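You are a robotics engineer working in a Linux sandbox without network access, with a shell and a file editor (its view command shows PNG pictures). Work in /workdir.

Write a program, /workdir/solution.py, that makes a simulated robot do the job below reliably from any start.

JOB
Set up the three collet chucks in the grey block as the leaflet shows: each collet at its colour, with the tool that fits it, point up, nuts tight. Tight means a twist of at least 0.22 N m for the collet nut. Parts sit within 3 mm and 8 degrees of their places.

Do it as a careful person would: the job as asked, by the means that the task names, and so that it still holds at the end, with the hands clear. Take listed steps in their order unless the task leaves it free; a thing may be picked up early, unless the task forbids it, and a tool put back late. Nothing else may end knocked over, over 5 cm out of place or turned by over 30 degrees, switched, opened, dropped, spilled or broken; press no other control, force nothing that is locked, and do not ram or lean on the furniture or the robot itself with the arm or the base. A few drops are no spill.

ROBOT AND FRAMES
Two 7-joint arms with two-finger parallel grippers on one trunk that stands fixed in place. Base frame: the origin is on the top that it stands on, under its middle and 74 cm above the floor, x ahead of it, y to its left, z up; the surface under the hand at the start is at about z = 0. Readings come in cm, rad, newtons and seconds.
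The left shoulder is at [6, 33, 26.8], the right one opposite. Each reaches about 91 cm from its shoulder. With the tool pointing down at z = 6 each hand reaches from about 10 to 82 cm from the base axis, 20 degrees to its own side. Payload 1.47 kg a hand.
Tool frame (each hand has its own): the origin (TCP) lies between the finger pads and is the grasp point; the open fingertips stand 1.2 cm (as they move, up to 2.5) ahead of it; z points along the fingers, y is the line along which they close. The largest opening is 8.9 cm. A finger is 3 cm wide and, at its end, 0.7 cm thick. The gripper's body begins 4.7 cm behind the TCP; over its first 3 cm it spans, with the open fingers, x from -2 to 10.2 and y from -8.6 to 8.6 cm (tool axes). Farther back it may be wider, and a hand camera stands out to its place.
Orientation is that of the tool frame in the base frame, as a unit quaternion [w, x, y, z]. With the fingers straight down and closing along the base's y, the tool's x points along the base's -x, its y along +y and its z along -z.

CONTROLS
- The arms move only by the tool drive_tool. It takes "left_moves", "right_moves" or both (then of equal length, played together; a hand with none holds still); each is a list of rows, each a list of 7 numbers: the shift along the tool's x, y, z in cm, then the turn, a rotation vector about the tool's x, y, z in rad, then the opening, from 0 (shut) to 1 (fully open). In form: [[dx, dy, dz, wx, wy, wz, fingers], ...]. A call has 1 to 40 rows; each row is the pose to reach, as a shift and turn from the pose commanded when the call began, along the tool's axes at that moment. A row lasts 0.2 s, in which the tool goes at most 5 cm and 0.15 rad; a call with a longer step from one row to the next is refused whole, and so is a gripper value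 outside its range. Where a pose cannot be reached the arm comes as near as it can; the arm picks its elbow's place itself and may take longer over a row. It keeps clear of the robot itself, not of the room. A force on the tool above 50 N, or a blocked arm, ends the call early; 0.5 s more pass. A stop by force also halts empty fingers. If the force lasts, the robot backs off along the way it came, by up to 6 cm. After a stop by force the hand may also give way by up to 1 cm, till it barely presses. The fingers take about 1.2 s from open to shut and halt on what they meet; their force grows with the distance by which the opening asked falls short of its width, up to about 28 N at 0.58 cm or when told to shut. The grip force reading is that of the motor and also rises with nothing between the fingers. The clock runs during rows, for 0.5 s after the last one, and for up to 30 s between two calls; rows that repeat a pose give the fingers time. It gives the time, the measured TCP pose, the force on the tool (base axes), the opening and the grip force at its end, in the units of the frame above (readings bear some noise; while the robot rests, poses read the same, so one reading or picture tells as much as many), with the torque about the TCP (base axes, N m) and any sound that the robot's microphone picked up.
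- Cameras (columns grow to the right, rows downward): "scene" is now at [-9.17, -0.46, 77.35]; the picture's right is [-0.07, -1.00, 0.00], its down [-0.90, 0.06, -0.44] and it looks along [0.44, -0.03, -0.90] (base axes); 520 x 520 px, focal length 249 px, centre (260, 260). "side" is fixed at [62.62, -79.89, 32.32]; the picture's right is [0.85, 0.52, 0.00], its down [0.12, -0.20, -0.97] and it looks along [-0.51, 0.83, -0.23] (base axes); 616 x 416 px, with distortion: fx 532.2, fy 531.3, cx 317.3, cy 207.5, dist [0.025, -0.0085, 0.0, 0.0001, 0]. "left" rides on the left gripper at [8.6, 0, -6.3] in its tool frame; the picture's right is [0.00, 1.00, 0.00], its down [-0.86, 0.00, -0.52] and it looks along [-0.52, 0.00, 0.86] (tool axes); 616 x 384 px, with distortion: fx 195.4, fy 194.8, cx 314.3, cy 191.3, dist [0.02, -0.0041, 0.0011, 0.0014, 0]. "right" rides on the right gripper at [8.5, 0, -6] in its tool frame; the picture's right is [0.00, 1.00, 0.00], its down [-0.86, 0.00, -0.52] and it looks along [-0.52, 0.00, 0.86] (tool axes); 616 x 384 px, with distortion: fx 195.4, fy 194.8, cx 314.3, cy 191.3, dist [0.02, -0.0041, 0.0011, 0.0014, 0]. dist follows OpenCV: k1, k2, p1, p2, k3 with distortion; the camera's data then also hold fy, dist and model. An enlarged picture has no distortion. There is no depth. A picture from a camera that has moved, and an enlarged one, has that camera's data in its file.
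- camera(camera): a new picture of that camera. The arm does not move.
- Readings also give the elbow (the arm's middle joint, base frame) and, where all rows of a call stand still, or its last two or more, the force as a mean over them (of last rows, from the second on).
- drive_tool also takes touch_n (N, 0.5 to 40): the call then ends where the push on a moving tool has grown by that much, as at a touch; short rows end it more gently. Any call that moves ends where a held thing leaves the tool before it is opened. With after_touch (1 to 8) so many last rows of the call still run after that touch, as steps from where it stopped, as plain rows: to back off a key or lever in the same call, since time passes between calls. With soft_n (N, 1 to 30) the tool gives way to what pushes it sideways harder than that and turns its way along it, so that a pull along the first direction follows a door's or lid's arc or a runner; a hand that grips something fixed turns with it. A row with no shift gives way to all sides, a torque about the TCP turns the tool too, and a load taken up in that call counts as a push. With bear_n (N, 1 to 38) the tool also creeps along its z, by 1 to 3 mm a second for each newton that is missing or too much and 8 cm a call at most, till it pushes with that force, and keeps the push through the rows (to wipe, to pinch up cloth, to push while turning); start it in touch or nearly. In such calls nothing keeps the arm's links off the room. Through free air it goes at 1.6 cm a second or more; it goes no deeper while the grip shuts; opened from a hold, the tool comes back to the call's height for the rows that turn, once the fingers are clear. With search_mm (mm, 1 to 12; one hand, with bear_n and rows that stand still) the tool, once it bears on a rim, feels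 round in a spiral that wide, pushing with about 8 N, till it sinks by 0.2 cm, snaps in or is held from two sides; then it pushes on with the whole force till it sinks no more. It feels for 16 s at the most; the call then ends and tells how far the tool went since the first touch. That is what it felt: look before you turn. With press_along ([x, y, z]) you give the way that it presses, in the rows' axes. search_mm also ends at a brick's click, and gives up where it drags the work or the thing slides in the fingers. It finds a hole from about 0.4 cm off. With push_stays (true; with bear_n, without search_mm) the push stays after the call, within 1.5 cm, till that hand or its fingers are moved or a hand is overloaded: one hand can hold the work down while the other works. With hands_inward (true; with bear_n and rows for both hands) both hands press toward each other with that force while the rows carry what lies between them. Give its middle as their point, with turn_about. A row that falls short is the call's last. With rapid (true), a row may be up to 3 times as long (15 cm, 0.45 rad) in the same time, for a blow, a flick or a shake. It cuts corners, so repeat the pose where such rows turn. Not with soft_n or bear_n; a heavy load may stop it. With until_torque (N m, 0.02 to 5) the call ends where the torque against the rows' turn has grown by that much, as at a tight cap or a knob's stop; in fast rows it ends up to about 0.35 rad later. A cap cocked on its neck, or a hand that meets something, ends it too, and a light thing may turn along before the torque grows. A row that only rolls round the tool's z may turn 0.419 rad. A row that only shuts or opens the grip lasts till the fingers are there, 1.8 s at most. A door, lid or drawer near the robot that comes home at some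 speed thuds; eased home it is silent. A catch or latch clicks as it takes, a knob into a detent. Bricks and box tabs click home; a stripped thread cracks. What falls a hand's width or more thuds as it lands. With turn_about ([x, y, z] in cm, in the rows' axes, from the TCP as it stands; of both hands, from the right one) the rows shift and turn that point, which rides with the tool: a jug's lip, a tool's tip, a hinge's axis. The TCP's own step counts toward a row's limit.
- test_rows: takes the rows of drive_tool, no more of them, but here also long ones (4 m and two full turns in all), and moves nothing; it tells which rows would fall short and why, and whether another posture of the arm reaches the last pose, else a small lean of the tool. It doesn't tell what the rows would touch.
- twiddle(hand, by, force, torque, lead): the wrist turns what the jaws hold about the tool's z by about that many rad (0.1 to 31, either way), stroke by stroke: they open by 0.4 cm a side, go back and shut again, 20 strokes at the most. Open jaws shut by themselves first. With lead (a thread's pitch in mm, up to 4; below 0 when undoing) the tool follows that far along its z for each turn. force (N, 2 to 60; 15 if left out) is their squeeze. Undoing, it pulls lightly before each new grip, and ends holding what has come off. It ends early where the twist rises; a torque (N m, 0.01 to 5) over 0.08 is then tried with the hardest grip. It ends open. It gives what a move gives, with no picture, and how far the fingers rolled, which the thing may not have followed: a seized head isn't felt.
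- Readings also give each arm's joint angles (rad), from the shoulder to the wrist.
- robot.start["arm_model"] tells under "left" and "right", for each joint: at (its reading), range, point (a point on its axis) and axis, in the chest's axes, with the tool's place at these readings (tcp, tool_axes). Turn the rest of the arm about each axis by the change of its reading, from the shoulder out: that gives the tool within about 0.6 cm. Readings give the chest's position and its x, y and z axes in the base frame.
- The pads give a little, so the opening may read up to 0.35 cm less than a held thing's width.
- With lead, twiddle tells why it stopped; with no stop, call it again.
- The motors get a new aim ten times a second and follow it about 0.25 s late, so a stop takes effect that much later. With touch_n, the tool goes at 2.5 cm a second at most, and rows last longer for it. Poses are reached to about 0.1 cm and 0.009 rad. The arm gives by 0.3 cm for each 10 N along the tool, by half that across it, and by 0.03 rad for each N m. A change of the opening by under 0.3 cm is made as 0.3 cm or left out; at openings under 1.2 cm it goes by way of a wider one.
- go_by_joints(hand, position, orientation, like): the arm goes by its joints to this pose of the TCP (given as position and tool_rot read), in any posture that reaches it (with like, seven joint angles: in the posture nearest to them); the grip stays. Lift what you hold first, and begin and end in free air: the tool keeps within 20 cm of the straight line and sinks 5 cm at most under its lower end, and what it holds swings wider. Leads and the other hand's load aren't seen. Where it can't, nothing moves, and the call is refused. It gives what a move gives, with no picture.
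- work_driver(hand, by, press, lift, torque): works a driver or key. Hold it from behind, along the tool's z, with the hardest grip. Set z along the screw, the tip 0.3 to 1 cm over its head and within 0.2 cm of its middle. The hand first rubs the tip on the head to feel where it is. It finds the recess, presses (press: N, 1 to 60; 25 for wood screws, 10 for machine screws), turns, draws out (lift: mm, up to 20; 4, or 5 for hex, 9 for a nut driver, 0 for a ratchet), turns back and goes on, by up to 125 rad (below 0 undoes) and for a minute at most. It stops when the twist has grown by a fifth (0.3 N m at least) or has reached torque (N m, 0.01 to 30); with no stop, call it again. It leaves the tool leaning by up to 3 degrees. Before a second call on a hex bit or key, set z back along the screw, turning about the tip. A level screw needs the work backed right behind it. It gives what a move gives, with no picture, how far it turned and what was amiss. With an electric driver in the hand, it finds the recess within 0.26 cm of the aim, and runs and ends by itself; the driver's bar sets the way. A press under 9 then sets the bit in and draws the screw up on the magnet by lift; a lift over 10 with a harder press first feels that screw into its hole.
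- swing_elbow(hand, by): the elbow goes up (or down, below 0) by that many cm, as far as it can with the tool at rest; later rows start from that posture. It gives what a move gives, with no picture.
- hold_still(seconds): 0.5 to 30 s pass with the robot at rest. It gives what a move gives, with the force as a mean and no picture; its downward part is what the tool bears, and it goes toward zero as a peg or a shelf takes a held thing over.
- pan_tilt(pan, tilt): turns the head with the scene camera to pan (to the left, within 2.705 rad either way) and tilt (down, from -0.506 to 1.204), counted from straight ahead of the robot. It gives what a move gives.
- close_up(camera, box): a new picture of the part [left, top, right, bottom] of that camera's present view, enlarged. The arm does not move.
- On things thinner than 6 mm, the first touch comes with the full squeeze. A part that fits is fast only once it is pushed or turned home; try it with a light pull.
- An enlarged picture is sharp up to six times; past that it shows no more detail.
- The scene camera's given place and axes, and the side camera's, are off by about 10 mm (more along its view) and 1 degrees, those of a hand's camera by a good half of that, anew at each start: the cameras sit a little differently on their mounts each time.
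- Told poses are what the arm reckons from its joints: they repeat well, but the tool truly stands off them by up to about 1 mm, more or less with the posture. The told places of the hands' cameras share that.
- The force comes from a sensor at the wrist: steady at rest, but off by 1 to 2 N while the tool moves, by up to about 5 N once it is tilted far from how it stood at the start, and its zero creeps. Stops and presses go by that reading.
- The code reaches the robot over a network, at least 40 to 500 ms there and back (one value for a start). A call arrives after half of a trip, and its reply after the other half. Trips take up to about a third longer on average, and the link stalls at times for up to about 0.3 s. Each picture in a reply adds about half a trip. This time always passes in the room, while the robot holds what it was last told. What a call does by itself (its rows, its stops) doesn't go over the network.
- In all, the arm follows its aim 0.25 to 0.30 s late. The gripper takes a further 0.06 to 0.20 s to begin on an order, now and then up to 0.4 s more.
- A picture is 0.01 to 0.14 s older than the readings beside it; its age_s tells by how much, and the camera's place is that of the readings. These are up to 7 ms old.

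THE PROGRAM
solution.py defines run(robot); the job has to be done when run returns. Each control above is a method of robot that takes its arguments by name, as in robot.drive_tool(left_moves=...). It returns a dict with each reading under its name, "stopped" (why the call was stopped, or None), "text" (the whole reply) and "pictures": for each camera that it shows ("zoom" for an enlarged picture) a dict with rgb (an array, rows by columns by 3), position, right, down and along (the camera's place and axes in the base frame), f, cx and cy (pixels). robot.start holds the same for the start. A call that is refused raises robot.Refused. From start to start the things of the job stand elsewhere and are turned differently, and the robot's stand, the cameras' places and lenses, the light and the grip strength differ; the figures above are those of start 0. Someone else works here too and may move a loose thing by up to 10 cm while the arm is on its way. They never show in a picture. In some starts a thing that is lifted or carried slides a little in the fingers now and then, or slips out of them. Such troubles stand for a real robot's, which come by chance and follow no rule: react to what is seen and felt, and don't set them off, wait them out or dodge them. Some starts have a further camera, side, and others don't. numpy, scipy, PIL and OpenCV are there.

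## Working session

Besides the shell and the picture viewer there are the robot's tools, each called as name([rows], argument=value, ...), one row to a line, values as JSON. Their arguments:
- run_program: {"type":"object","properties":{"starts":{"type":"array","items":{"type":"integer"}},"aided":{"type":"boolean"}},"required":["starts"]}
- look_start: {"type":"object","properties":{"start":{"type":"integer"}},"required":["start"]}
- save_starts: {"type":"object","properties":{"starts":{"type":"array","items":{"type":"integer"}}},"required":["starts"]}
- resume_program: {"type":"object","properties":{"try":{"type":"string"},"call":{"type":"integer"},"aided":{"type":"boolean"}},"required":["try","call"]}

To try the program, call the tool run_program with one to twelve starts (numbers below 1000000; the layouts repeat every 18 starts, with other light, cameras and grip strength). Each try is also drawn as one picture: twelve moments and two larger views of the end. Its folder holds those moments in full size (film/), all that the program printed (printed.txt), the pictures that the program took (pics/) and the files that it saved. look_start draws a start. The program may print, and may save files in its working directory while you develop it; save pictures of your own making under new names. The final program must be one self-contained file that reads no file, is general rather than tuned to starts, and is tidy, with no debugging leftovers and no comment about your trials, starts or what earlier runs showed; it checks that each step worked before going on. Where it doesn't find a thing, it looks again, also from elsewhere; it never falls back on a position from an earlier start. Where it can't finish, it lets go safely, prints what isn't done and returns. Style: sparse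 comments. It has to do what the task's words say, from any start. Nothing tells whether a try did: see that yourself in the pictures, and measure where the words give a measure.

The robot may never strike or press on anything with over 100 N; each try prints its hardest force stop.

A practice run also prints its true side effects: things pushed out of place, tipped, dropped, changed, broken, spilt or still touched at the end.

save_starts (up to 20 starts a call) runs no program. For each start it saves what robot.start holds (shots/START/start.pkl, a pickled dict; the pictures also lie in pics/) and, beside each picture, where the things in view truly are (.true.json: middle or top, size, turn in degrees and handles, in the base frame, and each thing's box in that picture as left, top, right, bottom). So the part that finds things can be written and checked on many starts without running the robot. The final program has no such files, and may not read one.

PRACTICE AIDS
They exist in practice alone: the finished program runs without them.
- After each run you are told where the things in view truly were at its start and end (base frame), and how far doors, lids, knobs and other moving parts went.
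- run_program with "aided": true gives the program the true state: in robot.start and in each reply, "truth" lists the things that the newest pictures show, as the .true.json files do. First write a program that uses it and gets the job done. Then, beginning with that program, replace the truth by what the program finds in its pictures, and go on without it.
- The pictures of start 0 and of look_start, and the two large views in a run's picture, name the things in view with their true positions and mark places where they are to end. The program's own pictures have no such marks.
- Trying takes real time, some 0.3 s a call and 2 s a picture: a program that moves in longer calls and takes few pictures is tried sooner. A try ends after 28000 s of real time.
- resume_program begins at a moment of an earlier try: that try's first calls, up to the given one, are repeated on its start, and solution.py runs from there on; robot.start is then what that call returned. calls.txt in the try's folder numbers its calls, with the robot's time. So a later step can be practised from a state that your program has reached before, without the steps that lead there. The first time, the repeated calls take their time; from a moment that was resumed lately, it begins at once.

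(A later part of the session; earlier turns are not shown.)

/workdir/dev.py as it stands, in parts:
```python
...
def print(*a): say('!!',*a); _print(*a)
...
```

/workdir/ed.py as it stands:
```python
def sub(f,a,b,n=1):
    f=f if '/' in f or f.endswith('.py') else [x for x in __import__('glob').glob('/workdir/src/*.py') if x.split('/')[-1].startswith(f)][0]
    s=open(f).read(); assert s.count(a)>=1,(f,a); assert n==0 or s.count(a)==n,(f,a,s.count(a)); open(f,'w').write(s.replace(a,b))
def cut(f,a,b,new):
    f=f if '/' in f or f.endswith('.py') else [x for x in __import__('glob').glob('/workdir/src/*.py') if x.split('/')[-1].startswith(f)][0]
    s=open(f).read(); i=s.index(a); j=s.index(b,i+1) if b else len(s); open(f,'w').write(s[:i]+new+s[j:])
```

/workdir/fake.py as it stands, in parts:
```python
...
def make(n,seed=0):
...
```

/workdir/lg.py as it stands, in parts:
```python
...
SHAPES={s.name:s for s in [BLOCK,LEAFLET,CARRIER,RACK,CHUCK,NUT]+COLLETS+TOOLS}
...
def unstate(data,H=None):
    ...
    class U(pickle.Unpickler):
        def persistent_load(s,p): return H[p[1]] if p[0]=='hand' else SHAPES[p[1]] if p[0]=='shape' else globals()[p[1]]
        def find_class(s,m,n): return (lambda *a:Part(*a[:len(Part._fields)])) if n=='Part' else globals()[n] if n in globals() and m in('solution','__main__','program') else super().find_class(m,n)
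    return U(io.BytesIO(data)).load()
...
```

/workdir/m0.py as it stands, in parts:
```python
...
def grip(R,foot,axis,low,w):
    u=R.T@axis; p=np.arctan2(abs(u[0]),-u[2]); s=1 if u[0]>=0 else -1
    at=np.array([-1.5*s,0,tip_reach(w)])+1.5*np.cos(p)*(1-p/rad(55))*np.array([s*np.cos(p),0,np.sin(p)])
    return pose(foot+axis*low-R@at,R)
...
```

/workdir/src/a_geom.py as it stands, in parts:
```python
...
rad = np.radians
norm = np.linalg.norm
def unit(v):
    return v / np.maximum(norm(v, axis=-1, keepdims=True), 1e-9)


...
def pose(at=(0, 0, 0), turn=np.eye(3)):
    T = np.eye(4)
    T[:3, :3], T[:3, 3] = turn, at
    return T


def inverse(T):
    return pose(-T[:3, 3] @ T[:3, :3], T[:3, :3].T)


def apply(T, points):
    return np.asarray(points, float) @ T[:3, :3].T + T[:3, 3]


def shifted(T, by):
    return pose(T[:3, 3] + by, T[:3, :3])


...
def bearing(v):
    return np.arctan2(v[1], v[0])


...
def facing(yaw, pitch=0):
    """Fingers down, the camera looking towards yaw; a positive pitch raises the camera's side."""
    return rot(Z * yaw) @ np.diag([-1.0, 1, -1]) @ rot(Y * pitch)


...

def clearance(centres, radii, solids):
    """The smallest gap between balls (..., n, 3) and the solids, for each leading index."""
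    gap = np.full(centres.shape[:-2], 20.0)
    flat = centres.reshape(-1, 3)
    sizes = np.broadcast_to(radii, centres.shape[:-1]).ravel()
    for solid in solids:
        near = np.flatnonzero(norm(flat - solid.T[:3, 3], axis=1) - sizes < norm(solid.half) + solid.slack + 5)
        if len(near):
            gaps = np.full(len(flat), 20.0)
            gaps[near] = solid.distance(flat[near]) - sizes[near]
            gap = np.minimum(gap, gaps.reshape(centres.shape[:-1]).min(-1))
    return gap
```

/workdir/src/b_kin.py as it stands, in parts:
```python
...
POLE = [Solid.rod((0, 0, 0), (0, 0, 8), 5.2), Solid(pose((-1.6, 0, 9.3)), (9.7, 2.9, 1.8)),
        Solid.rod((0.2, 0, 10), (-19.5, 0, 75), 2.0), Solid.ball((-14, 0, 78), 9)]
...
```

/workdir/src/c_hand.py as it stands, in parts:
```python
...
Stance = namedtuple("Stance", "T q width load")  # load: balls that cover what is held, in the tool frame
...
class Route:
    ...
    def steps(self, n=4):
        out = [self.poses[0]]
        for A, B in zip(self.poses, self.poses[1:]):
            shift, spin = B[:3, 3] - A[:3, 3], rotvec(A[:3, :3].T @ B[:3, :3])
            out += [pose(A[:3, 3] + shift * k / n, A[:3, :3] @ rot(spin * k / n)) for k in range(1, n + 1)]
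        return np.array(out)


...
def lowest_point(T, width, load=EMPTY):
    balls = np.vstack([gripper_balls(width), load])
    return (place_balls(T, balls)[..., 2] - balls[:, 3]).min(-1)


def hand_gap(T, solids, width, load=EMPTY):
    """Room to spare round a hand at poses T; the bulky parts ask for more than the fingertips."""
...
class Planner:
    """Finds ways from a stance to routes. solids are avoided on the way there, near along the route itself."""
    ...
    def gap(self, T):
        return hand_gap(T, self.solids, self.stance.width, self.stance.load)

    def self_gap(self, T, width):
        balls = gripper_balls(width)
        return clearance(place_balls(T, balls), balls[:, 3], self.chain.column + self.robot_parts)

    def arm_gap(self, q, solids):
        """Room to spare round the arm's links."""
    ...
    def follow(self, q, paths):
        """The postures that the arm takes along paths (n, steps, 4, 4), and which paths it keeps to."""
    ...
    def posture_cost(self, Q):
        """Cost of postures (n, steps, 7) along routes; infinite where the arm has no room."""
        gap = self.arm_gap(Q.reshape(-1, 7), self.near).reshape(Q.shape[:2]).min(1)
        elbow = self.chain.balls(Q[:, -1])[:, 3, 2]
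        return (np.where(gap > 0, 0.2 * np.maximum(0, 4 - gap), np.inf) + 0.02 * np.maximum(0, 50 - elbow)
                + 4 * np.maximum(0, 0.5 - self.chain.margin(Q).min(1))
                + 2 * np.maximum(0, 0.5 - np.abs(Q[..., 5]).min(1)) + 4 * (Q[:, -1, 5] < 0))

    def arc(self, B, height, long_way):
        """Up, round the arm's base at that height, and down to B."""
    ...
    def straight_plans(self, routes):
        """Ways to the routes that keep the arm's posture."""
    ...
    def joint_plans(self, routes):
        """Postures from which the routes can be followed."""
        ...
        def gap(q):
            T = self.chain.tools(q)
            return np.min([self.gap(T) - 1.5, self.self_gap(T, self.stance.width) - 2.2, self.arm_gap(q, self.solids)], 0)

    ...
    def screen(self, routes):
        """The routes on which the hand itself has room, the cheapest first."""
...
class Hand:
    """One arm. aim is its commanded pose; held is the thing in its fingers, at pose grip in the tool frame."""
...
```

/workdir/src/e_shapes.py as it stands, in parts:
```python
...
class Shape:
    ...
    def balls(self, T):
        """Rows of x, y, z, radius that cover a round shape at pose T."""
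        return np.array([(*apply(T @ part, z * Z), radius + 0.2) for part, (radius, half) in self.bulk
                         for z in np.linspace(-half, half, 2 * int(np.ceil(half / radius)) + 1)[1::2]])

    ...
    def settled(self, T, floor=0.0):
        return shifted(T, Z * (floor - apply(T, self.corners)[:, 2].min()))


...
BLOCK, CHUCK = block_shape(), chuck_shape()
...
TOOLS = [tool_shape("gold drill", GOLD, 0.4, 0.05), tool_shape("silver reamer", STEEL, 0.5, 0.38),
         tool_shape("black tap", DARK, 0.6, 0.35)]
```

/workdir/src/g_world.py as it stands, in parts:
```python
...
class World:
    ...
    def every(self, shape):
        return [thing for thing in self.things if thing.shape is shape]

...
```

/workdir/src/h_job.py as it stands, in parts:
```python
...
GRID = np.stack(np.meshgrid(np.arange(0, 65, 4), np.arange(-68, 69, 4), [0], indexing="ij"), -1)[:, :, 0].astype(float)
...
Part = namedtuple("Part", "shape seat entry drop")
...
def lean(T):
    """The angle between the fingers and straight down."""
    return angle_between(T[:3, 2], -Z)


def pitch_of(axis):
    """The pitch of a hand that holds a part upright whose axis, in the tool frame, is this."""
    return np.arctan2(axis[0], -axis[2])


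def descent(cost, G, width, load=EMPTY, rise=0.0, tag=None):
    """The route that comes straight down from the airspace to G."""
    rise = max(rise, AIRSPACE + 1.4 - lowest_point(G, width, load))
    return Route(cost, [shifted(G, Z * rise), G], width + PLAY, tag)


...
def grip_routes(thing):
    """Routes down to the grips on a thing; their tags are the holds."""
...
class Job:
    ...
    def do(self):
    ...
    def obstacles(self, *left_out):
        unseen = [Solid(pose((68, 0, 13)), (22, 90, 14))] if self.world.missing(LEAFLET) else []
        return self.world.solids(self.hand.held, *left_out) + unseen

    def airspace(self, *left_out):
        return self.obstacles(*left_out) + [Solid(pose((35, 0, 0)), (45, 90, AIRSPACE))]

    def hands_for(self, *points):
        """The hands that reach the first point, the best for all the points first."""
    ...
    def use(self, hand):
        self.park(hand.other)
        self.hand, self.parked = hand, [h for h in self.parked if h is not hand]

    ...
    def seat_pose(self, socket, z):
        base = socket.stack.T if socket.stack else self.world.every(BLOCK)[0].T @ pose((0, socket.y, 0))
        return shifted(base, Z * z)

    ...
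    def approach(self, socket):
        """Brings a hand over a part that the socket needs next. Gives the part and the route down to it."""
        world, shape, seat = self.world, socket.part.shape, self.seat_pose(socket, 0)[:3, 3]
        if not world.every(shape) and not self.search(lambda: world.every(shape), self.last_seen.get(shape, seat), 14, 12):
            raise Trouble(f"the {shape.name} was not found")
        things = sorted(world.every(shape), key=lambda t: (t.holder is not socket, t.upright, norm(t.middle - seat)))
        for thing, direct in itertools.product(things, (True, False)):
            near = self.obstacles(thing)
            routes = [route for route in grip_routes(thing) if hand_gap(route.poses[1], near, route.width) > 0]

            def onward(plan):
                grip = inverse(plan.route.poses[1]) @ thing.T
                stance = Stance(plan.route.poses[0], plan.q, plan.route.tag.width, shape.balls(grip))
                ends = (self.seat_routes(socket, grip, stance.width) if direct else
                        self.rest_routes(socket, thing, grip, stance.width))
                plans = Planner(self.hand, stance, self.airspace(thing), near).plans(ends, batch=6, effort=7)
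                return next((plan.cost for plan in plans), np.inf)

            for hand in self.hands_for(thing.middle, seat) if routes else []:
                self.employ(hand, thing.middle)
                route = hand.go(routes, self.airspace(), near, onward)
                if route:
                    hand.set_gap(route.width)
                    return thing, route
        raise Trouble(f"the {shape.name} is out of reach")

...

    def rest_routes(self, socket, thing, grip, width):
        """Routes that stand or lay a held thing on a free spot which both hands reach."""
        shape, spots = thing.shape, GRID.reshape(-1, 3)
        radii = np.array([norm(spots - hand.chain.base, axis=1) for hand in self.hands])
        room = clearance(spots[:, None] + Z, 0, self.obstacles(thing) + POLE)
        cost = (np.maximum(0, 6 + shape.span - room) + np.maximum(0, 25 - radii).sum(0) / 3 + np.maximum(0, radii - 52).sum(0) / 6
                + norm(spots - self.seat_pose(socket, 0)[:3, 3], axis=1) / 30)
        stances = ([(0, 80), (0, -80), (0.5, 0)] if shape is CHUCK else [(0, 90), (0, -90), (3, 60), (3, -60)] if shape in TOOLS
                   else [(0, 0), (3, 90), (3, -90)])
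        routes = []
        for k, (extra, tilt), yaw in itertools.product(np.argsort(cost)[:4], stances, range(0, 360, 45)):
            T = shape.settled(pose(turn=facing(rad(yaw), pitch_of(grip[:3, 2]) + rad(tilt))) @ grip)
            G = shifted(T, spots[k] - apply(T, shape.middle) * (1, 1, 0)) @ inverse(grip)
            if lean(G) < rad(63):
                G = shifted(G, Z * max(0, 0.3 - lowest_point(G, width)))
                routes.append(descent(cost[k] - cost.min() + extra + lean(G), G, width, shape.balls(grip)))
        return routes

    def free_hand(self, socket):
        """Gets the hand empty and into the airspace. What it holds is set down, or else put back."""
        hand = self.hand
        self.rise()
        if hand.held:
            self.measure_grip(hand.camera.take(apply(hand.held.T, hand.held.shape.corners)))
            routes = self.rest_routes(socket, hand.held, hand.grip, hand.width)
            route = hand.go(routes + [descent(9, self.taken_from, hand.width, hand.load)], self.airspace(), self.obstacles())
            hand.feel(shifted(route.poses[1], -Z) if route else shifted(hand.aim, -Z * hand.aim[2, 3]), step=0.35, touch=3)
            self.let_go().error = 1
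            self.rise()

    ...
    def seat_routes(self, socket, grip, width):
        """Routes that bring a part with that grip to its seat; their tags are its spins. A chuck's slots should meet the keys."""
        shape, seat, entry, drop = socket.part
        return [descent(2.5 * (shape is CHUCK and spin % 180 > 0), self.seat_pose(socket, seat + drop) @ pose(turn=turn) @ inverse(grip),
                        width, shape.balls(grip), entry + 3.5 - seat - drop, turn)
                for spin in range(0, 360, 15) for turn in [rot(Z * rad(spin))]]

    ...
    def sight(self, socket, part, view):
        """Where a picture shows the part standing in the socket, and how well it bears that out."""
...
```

```bash
cd /workdir && python3 - <<'EOF'
from ed import *
sub('lg.py',"return (lambda *a:Part(*a[:len(Part._fields)])) if n=='Part' else globals()[n]","return globals()[n]")
sub('lg.py',"else SHAPES[p[1]] if p[0]=='shape' else globals()[p[1]]","else SHAPES[p[1]] if p[0]=='shape' else (lambda *a:Part(*a[:len(Part._fields)])) if p[1]=='Part' else globals()[p[1]]")
EOF
python3 fake.py 0 v 2>&1 | cut -c1-150 | tail -70
```

```text
!! go approach right FAILED 14 0.4s
!! go approach left FAILED 14 0.4s
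go approach left [13.5  8.   2.6] yaw -180 pitch 0 cost 4.0 J6 1.3 0.5s
!! go insert left FAILED 24 0.0s
!! red: the chuck has to be taken anew for the red place
go free_hand left [13.5  8.   3.6] yaw 180 pitch 0 cost 0.0 J6 1.3 0.2s
== pick red chuck
!! go approach left FAILED 14 0.4s
!! go approach right FAILED 14 0.4s
go approach right [13.5  8.   2.6] yaw -180 pitch 0 cost 4.0 J6 0.8 0.6s
!! go insert right FAILED 24 0.0s
!! red: the chuck has to be taken anew for the red place
go free_hand right [13.5  8.   3.6] yaw 180 pitch 0 cost 0.0 J6 0.9 0.2s
== pick red chuck
!! go approach right FAILED 14 0.4s
!! go approach left FAILED 14 0.4s
go approach left [13.5  8.   2.6] yaw -180 pitch 0 cost 4.0 J6 1.3 0.5s
!! go insert left FAILED 24 0.0s
!! red: the chuck has to be taken anew for the red place
go free_hand left [13.5  8.   3.6] yaw 180 pitch 0 cost 0.0 J6 1.4 0.2s
== pick red chuck
!! go approach left FAILED 14 0.4s
!! go approach right FAILED 14 0.5s
go approach right [13.5  8.   2.6] yaw 180 pitch 0 cost 4.0 J6 0.8 0.6s
!! go insert right FAILED 24 0.0s
!! red: the chuck has to be taken anew for the red place
go free_hand right [13.5  8.   3.6] yaw 180 pitch 0 cost 0.0 J6 0.9 0.2s
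== pick red chuck
!! go approach right FAILED 14 0.4s
!! go approach left FAILED 14 0.4s
go approach left [13.5  8.   2.6] yaw -180 pitch 0 cost 4.0 J6 1.3 0.6s
!! go insert left FAILED 24 0.0s
!! red: the chuck has to be taken anew for the red place
go free_hand left [13.5  8.   3.6] yaw 180 pitch -0 cost 0.0 J6 1.4 0.3s
== pick red chuck
!! go approach left FAILED 14 0.5s
!! go approach right FAILED 14 0.4s
go approach right [13.5  8.   2.6] yaw -180 pitch -0 cost 4.0 J6 0.8 0.5s
!! go insert right FAILED 24 0.0s
!! red: the chuck has to be taken anew for the red place
go free_hand right [13.1  9.1  3.6] yaw -135 pitch 0 cost 0.3 J6 0.9 0.2s
== pick red chuck
!! go approach right FAILED 13 0.1s
!! go approach left FAILED 13 0.1s
!! go approach left [13.1  9.1  2.6] yaw -135 pitch 0 cost 4.5 J6 1.5 0.6s
!! go insert left FAILED 24 0.0s
!! red: the chuck has to be taken anew for the red place
go free_hand left [13.5  8.   3.6] yaw 180 pitch -0 cost 0.0 J6 1.4 0.3s
== pick red chuck
!! go approach left FAILED 14 0.4s
!! go approach right FAILED 14 0.4s
go approach right [13.5  8.   2.6] yaw -180 pitch -0 cost 4.0 J6 0.8 0.5s
!! go insert right FAILED 24 0.0s
!! red: the chuck has to be taken anew for the red place
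go free_hand right [13.5  8.   3.6] yaw 180 pitch 0 cost 0.0 J6 0.9 0.2s
== pick red chuck
!! go approach right FAILED 14 0.5s
!! go approach left FAILED 14 0.4s
go approach left [13.5  8.   2.6] yaw 180 pitch 0 cost 4.0 J6 1.3 0.5s
!! go insert left FAILED 24 0.0s
!! red: the chuck has to be taken anew for the red place
go free_hand left [13.5  8.   3.6] yaw 180 pitch 0 cost 0.0 J6 1.4 0.2s
== pick red chuck
!! go approach left FAILED 14 0.5s
!! go approach right FAILED 14 0.4s
go approach right [13.5  8.   2.6] yaw -180 pitch 0 cost 4.0 J6 0.8 0.5s
!! go insert right FAILED 24 0.0s
!! red: the chuck has to be taken anew for the red place
!! STOP the chuck could not be set in at red
layout 0 26s calls 147 sim 542s undone 15
```

```bash
cd /workdir && cat > t4.py <<'EOF'
from fake import *
n=int(sys.argv[1])
r,j=make(n); s=j.sockets[0]
th=[t for t in j.world.every(CHUCK) if not t.upright][0]; print(th.T)
near=j.obstacles(th)
for hand in j.hands:
  j.use(hand); print(hand.name)
  for rt in grip_routes(th):
    G=rt.poses[1]; grip=inverse(G)@th.T
    P=Planner(hand,hand.stance,j.airspace(th),near)
    ends=j.seat_routes(s,grip,rt.tag.width); sc=P.screen(ends)
    jp=[p for p in P.joint_plans([rt]) if np.isfinite(p.cost)]
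    out=[]
    for p in jp:
        st=Stance(rt.poses[0],p.q,rt.tag.width,CHUCK.balls(grip))
        Q=Planner(hand,st,j.airspace(th),near); out.append((round(p.cost,1),[round(x.cost,1) for x in Q.straight_plans(sc) if np.isfinite(x.cost)][:4]))
    print('low',rt.tag.low,'pitch %.0f lean %.0f cost %.1f gap %.2f self %.1f'%(np.degrees(pitch_of(grip[:3,2])),np.degrees(lean(G)),rt.cost,hand_gap(G,near,rt.width),P.self_gap(G,rt.width)),'seat gaps %.2f'%max(hand_gap(e.poses[1],near,e.width) for e in ends),len(sc),out)
EOF
python3 t4.py 0
```

```text
[[-0.12 -0.77 -0.63 23.73]
 [ 0.15 -0.64  0.75  7.29]
 [-0.98  0.    0.19  1.34]
 [ 0.    0.    0.    1.  ]]
left
low 4.6 pitch -30 lean 49 cost 1.5 gap -3.10 self 2.4 seat gaps 1.58 24 []
low 4.6 pitch -60 lean 19 cost 1.7 gap -1.02 self 10.0 seat gaps 1.48 16 [(np.float64(8.8), []), (np.float64(9.2), [])]
low 4.6 pitch -50 lean 29 cost 1.5 gap -1.81 self 7.1 seat gaps 1.41 16 []
low 4.6 pitch -80 lean 1 cost 2.2 gap 0.98 self 15.1 seat gaps -1.84 0 [(np.float64(4.3), []), (np.float64(4.3), [])]
low 4.6 pitch -40 lean 39 cost 1.5 gap -2.64 self 4.6 seat gaps 1.57 23 []
low 4.6 pitch 40 lean 39 cost 1.5 gap -2.31 self 4.6 seat gaps 1.57 24 []
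low 4.6 pitch 80 lean 1 cost 2.2 gap -1.62 self 9.4 seat gaps 1.18 8 [(np.float64(4.0), [np.float64(3.7)]), (np.float64(4.3), [np.float64(5.1)])]
low 4.6 pitch 50 lean 29 cost 1.5 gap -3.01 self 5.6 seat gaps 1.54 24 []
low 4.6 pitch 60 lean 19 cost 1.7 gap -2.79 self 6.3 seat gaps 1.48 24 [(np.float64(9.0), [np.float64(10.4)]), (np.float64(9.0), [])]
low 4.6 pitch 30 lean 49 cost 1.5 gap -3.10 self 2.4 seat gaps 1.58 24 []
low 1.6 pitch -90 lean 11 cost 4.2 gap -0.44 self 18.6 seat gaps -6.58 0 [(np.float64(5.3), []), (np.float64(5.3), [])]
low 1.6 pitch -80 lean 1 cost 3.2 gap 1.11 self 17.8 seat gaps -4.82 0 [(np.float64(5.0), []), (np.float64(5.0), [])]
low 1.6 pitch -70 lean 9 cost 2.9 gap 0.96 self 15.9 seat gaps -2.89 0 [(np.float64(5.7), []), (np.float64(5.7), [])]
low 1.6 pitch 90 lean 11 cost 4.2 gap 0.88 self 14.1 seat gaps -1.78 0 [(np.float64(5.9), []), (np.float64(10.0), [])]
low 1.6 pitch 70 lean 9 cost 2.9 gap -1.53 self 10.8 seat gaps -1.63 0 [(np.float64(5.1), []), (np.float64(5.9), [])]
low 1.6 pitch 80 lean 1 cost 3.2 gap 0.00 self 12.3 seat gaps -1.70 0 [(np.float64(4.7), []), (np.float64(5.3), [])]
right
low 4.6 pitch -30 lean 49 cost 1.5 gap -3.10 self 1.5 seat gaps 1.58 24 []
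low 4.6 pitch -60 lean 19 cost 1.7 gap -1.02 self 4.9 seat gaps 1.48 16 []
low 4.6 pitch -50 lean 29 cost 1.5 gap -1.81 self 2.8 seat gaps 1.41 16 []
low 4.6 pitch -80 lean 1 cost 2.2 gap 0.98 self 15.1 seat gaps -1.84 0 [(np.float64(3.2), []), (np.float64(3.2), [])]
low 4.6 pitch -40 lean 39 cost 1.5 gap -2.64 self 1.6 seat gaps 1.57 23 []
low 4.6 pitch 40 lean 39 cost 1.5 gap -2.31 self 1.6 seat gaps 1.57 24 []
low 4.6 pitch 80 lean 1 cost 2.2 gap -1.62 self 9.4 seat gaps 1.18 8 [(np.float64(2.9), [np.float64(5.5)]), (np.float64(2.9), [np.float64(4.8)])]
low 4.6 pitch 50 lean 29 cost 1.5 gap -3.01 self 2.8 seat gaps 1.54 24 []
low 4.6 pitch 60 lean 19 cost 1.7 gap -2.79 self 4.9 seat gaps 1.48 24 []
low 4.6 pitch 30 lean 49 cost 1.5 gap -3.10 self 1.5 seat gaps 1.58 24 []
low 1.6 pitch -90 lean 11 cost 4.2 gap -0.44 self 18.6 seat gaps -6.58 0 [(np.float64(5.3), []), (np.float64(5.3), [])]
low 1.6 pitch -80 lean 1 cost 3.2 gap 1.11 self 17.8 seat gaps -4.82 0 [(np.float64(4.3), []), (np.float64(4.3), [])]
low 1.6 pitch -70 lean 9 cost 2.9 gap 0.96 self 15.9 seat gaps -2.89 0 [(np.float64(3.9), []), (np.float64(4.0), [])]
low 1.6 pitch 90 lean 11 cost 4.2 gap 0.88 self 14.1 seat gaps -1.78 0 [(np.float64(5.0), []), (np.float64(5.1), [])]
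low 1.6 pitch 70 lean 9 cost 2.9 gap -1.53 self 10.8 seat gaps -1.63 0 [(np.float64(3.6), []), (np.float64(3.6), [])]
low 1.6 pitch 80 lean 1 cost 3.2 gap 0.00 self 12.3 seat gaps -1.70 0 [(np.float64(4.0), []), (np.float64(4.0), [])]
```

```bash
cd /workdir && python3 - <<'EOF'
from ed import *
sub('h_',"for thing, direct in itertools.product(things, (True, False)):","for direct, thing in itertools.product((True, False), things):")
cut('h_','    def rest_routes','    def free_hand','''    def rest_routes(self, socket, thing, grip, width):
        """Routes that stand or lay a held thing on a free spot from which it can be taken to the socket."""
        shape, spots, seat = thing.shape, GRID.reshape(-1, 3), self.seat_pose(socket, 0)[:3, 3]
        solids = self.obstacles(thing) + POLE + [solid for hand in self.hands for solid in hand.chain.column]
        radii = np.array([norm(spots - hand.chain.base, axis=1) for hand in (self.hand, self.hands_for(seat)[0])])
        cost = (np.maximum(0, 7 + shape.span - clearance(spots[:, None] + Z, 0, solids)) / 2 + norm(spots - seat, axis=1) / 30
                + (np.maximum(0, 28 - radii) / 5 + np.maximum(0, radii - 50) / 8).sum(0))
        stances = ([(0, 80), (0, -80), (0, 0)] if shape is CHUCK else [(0, 90), (0, -90), (3, 60), (3, -60)] if shape in TOOLS
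                   else [(0, 0), (3, 90), (3, -90)])
        routes = []
        for k, (extra, tilt), yaw in itertools.product(np.argsort(cost)[:5], stances, range(0, 360, 45)):
            T = shape.settled(pose(turn=facing(rad(yaw), pitch_of(grip[:3, 2]) + rad(tilt))) @ grip)
            T = shifted(T, spots[k] - apply(T, shape.middle) * (1, 1, 0))
            G = T @ inverse(grip)
            if lean(G) < rad(63):
                wrists = spots[k] + np.outer((8, 16), unit(T[:3, 2] + Z)) + 3 * Z
                extra += max(0, 5 - clearance(wrists, 5, solids))
                G = shifted(G, Z * max(0, 0.3 - lowest_point(G, width)))
                routes.append(descent(cost[k] - cost.min() + extra + lean(G), G, width, shape.balls(grip)))
        return routes

''')
EOF
sed -i 's/def clearance(centres, radii, solids):/def clearance(centres, radii, solids, sight=5):/; s/solid.slack + 5)/solid.slack + sight)/' src/a_geom.py && python3 - <<'EOF'
from ed import *
sub('a_','"""The smallest gap between balls (..., n, 3) and the solids, for each leading index."""','"""The smallest gap between balls (..., n, 3) and the solids, for each leading index; exact up to sight."""')
sub('h_','clearance(spots[:, None] + Z, 0, solids)','clearance(spots[:, None] + Z, 0, solids, 13)')
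EOF
(python3 fake.py 0,1,2,3,4,5,6,7,8 > v/f1.txt 2>&1 & python3 fake.py 9,10,11,12,13,14,15,16,17 > v/f2.txt 2>&1; wait); cat v/f1.txt v/f2.txt | cut -c1-150
```

```text
layout 0 25s calls 160 sim 724s undone 0
== pick red chuck | !! go approach right FAILED 5
== pick red chuck | !! go approach left FAILED 5
== pick blue chuck | !! go approach left FAILED 3
== pick blue chuck | !! go approach right FAILED 3
layout 1 24s calls 179 sim 767s undone 0
== pick blue blue collet | !! go insert left FAILED 24
== pick blue blue collet | !! blue: the blue collet has to be taken anew for the blue place
== pick blue blue collet | !! go free_hand left [  6.9 -21.1   5.1] yaw -90 pitch -40 cost 9.4 J6 0.8
== pick blue blue collet | !! go free_hand left [  7.1 -21.2   4.1] yaw -105 pitch -40 cost 9.7 J6 0.7
== pick blue blue collet | !! go approach left FAILED 192
layout 2 31s calls 150 sim 685s undone 0

layout 3 106s calls 162 sim 722s undone 0
== pick yellow yellow collet | !! go approach right [ 15.4 -42.8   3.3] yaw -135 pitch 50 cost 6.9 J6 1.4
layout 4 52s calls 167 sim 732s undone 0

layout 5 19s calls 154 sim 696s undone 0

layout 6 16s calls 79 sim 176s undone 13
== pick red chuck | !! go approach right FAILED 9
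== pick red chuck | !! go approach left FAILED 9
== pick blue chuck | !! go approach right FAILED 9
== pick blue chuck | !! go approach left FAILED 9
== pick yellow chuck | !! go approach right FAILED 9
== pick yellow chuck | !! go approach left FAILED 9
== pick yellow chuck | !! yellow: the chuck is out of reach
== pick yellow chuck | !! STOP the chuck could not be set in at yellow
layout 7 8s calls 54 sim 172s undone 12
== pick red red collet | !! go approach left [  7.7 -22.7   3.8] yaw -105 pitch -40 cost 6.7 J6 0.2
== pick red red collet | !! go insert left FAILED 24
== pick red red collet | !! red: the red collet has to be taken anew for the red place
== pick red red collet | !! red: the red collet is out of reach
== pick red red collet | !! STOP the red collet could not be set in at red
layout 8 20s calls 157 sim 712s undone 0

layout 9 57s calls 165 sim 726s undone 0
== pick yellow chuck | !! go approach right FAILED 261
layout 10 25s calls 160 sim 719s undone 0
== pick red chuck | !! go approach right FAILED 6
layout 11 30s calls 196 sim 819s undone 0
== pick blue chuck | !! go approach right FAILED 14
== pick blue chuck | !! go approach left FAILED 14
== pick yellow chuck | !! go approach right FAILED 14
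== pick yellow chuck | !! go approach left FAILED 14
== pick yellow chuck | !! go insert left FAILED 24
== pick yellow chuck | !! yellow: the chuck has to be taken anew for the yellow place
layout 12 25s calls 150 sim 694s undone 0

layout 13 21s calls 150 sim 705s undone 0

layout 14 26s calls 163 sim 715s undone 0

layout 15 18s calls 161 sim 720s undone 0

layout 16 25s calls 177 sim 779s undone 0
== pick red chuck | !! go approach right FAILED 4
== pick red chuck | !! go approach left FAILED 4
== pick blue chuck | !! go approach left FAILED 2
== pick blue chuck | !! go approach right FAILED 2
== pick yellow chuck | !! go approach left FAILED 2
== pick yellow chuck | !! go approach right FAILED 2
== pick yellow chuck | !! go insert right FAILED 24
== pick yellow chuck | !! yellow: the chuck has to be taken anew for the yellow place
layout 17 22s calls 151 sim 707s undone 0
```

```bash
cd /workdir && python3 fake.py 1 v 2>&1 | cut -c1-150 | sed -n '/pick blue blue/,/pick yellow yellow/p'; python3 t4.py 6 | cut -c1-200; python3 fake.py 7 v 2>&1 | cut -c1-150 | sed -n '/pick red red/,$p' | head -20
```

```text
== pick blue blue collet
go approach left [  6.9 -21.1   5.1] yaw -90 pitch -40 cost 2.4 J6 0.8 0.8s
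!! go insert left FAILED 24 0.5s
!! blue: the blue collet has to be taken anew for the blue place
!! go free_hand left [  6.9 -21.1   5.1] yaw -90 pitch -40 cost 9.4 J6 0.8 0.6s
== pick blue blue collet
go approach left [  7.1 -21.2   4.1] yaw -105 pitch -40 cost 2.4 J6 0.7 0.6s
!! go insert left FAILED 24 0.4s
!! blue: the blue collet has to be taken anew for the blue place
!! go free_hand left [  7.1 -21.2   4.1] yaw -105 pitch -40 cost 9.7 J6 0.7 0.6s
== pick blue blue collet
!! go approach left FAILED 192 0.1s
go approach right [  6.9 -21.4   3.1] yaw -90 pitch -30 cost 2.6 J6 1.6 0.6s
go insert right [26.5  5.3 14.2] yaw -29 pitch -30 cost 0.0 J6 1.2 0.4s
== pick yellow yellow collet
[[ 0.12 -0.87  0.47 12.65]
 [ 0.23  0.48  0.84 17.64]
 [-0.97  0.    0.26  0.98]
 [ 0.    0.    0.    1.  ]]
left
low 4.6 pitch -30 lean 45 cost 1.4 gap 1.02 self -0.1 seat gaps 1.58 21 [(np.float64(7.6), []), (np.float64(7.8), [])]
low 4.6 pitch -60 lean 15 cost 1.6 gap 1.59 self 0.6 seat gaps 1.41 8 []
low 4.6 pitch -50 lean 25 cost 1.5 gap 1.39 self 0.1 seat gaps 1.54 9 []
low 4.6 pitch -80 lean 5 cost 2.2 gap 1.66 self 1.9 seat gaps -1.84 0 []
low 4.6 pitch -40 lean 35 cost 1.4 gap 1.19 self -0.2 seat gaps 1.57 16 [(np.float64(8.1), []), (np.float64(8.2), [np.float64(8.5), np.float64(8.4), np.float64(8.0), np.float64(4.7)])]
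low 4.6 pitch 40 lean 35 cost 1.4 gap 1.19 self -0.2 seat gaps 1.57 20 [(np.float64(8.5), []), (np.float64(8.6), [np.float64(9.4)])]
low 4.6 pitch 80 lean 5 cost 2.2 gap 1.78 self 1.9 seat gaps 0.97 2 []
low 4.6 pitch 50 lean 25 cost 1.5 gap 1.39 self 0.1 seat gaps 1.54 20 []
low 4.6 pitch 60 lean 15 cost 1.6 gap 1.59 self 0.6 seat gaps 1.48 16 []
low 4.6 pitch 30 lean 45 cost 1.4 gap -0.82 self -0.1 seat gaps 1.58 24 [(np.float64(5.0), [np.float64(1.1), np.float64(5.4), np.float64(4.4), np.float64(3.9)]), (np.float64(8.1), [])]
low 1.6 pitch -90 lean 15 cost 4.3 gap -1.57 self 4.9 seat gaps -6.58 0 [(np.float64(10.6), []), (np.float64(11.3), [])]
low 1.6 pitch -80 lean 5 cost 3.3 gap -0.81 self 3.8 seat gaps -4.82 0 [(np.float64(10.4), []), (np.float64(10.5), [])]
low 1.6 pitch -70 lean 5 cost 2.8 gap -0.21 self 2.7 seat gaps -2.89 0 []
low 1.6 pitch 90 lean 15 cost 4.3 gap -1.57 self 4.9 seat gaps -1.78 0 [(np.float64(11.3), []), (np.float64(11.3), [])]
low 1.6 pitch 70 lean 5 cost 2.8 gap -0.21 self 2.7 seat gaps -1.57 0 []
low 1.6 pitch 80 lean 5 cost 3.3 gap -0.81 self 3.8 seat gaps -1.70 0 [(np.float64(9.8), []), (np.float64(10.0), [])]
right
low 4.6 pitch -30 lean 45 cost 1.4 gap 1.02 self -0.1 seat gaps 1.58 21 []
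low 4.6 pitch -60 lean 15 cost 1.6 gap 1.59 self -0.6 seat gaps 1.41 10 []
low 4.6 pitch -50 lean 25 cost 1.5 gap 1.39 self 0.1 seat gaps 1.54 11 []
low 4.6 pitch -80 lean 5 cost 2.2 gap 1.66 self 0.2 seat gaps -1.84 0 []
low 4.6 pitch -40 lean 35 cost 1.4 gap 1.19 self -0.2 seat gaps 1.57 20 []
low 4.6 pitch 40 lean 35 cost 1.4 gap 1.19 self -0.2 seat gaps 1.57 24 []
low 4.6 pitch 80 lean 5 cost 2.2 gap 1.78 self 0.2 seat gaps 0.97 4 []
low 4.6 pitch 50 lean 25 cost 1.5 gap 1.39 self 0.1 seat gaps 1.54 24 []
low 4.6 pitch 60 lean 15 cost 1.6 gap 1.59 self -0.6 seat gaps 1.48 20 []
low 4.6 pitch 30 lean 45 cost 1.4 gap -0.82 self -0.1 seat gaps 1.58 24 []
low 1.6 pitch -90 lean 15 cost 4.3 gap -1.57 self 3.9 seat gaps -6.58 0 [(np.float64(5.7), []), (np.float64(6.2), [])]
low 1.6 pitch -80 lean 5 cost 3.3 gap -0.81 self 1.8 seat gaps -4.82 0 []
low 1.6 pitch -70 lean 5 cost 2.8 gap -0.21 self 0.3 seat gaps -2.89 0 []
low 1.6 pitch 90 lean 15 cost 4.3 gap -1.57 self 3.9 seat gaps -1.78 0 [(np.float64(5.8), []), (np.float64(6.1), [])]
low 1.6 pitch 70 lean 5 cost 2.8 gap -0.21 self 0.3 seat gaps -1.57 0 []
low 1.6 pitch 80 lean 5 cost 3.3 gap -0.81 self 1.8 seat gaps -1.70 0 []
== pick red red collet
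!! go approach left [  7.7 -22.7   3.8] yaw -105 pitch -40 cost 6.7 J6 0.2 0.5s
!! go insert left FAILED 24 0.4s
!! red: the red collet has to be taken anew for the red place
go free_hand left [36.  -6.1  3.3] yaw -90 pitch 50 cost 4.0 J6 1.9 0.4s
== pick red red collet
!! red: the red collet is out of reach
== pick red red collet
!! red: the red collet is out of reach
== pick red red collet
!! red: the red collet is out of reach
== pick red red collet
!! red: the red collet is out of reach
== pick red red collet
!! red: the red collet is out of reach
== pick red red collet
!! red: the red collet is out of reach
== pick red red collet
!! red: the red collet is out of reach
== pick red red collet
```

```bash
cd /workdir && cat > t5.py <<'EOF'
from fake import *
import fake
def why(self,routes):
    start=self.stance; print('start',start.T[:3,3],start.q,'gap %.2f self %.2f arm %.2f'%(self.gap(start.T), self.self_gap(start.T, start.width), self.arm_gap(start.q[None], self.solids)[0]))
    for route,lw in itertools.product(routes,(0,1)):
        B=route.poses[0]; o=[]
        for rise in (0,3,6,10,15,22):
            path=self.arc(B,min(start.T[2,3],B[2,3])+rise,lw); Q,kept=self.follow(start.q[None],np.concatenate([path,route.steps()])[None])
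            o.append('%.1f/%s/%.1f/%.1f/%.1f'%(self.gap(path).min(),'K' if kept[0] else '-',self.arm_gap(Q[0,:len(path)],self.solids).min(),self.self_gap(path,start.width).min(),self.posture_cost(Q[:,len(path):])[0]))
        if 'K' in ''.join(o): print('yaw %.0f'%np.degrees(bearing(-B[:3,0])),lw,*o)
g0=Hand.go
def go(h,routes,solids,near=None,*a):
    P=Planner(h,h.stance,solids,near or solids); r=g0(h,routes,solids,near,*a)
    if not r and h.held: why(P,P.screen(routes)); sys.exit()
    return r
Hand.go=go
r,j=make(int(sys.argv[1])); j.do()
EOF
python3 t5.py 1; python3 t5.py 7
```

```text
Traceback (most recent call last):
  File "/workdir/t5.py", line 17, in <module>
    r,j=make(int(sys.argv[1])); j.do()
                                ~~~~^^
  File "/workdir/solution.py", line 1471, in do
    self.fill(socket)
    ~~~~~~~~~^^^^^^^^
  File "/workdir/solution.py", line 1820, in fill
    """Grips the socket's nut and turns it on or, below 0, back. Tells whether it has come tight."""
    ^^^^^^^^^^^^^^^^^^^^^^^^^^^^^^^^^^^^^^^^^^^^^^^^^^^^^^^^^^^^^^^^^^^^^^^^^^^^^^^^^^^
lg.Trouble: the red collet could not be set in at red
Traceback (most recent call last):
  File "/workdir/t5.py", line 17, in <module>
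    r,j=make(int(sys.argv[1])); j.do()
                                ~~~~^^
  File "/workdir/solution.py", line 1471, in do
    self.fill(socket)
    ~~~~~~~~~^^^^^^^^
  File "/workdir/solution.py", line 1820, in fill
    """Grips the socket's nut and turns it on or, below 0, back. Tells whether it has come tight."""
    ^^^^^^^^^^^^^^^^^^^^^^^^^^^^^^^^^^^^^^^^^^^^^^^^^^^^^^^^^^^^^^^^^^^^^^^^^^^^^^^^^^^
lg.Trouble: the chuck could not be set in at yellow
```

```bash
cd /workdir && python3 lg.py 024_6:4,5,6 cols=3
```

```text
(no output)
```

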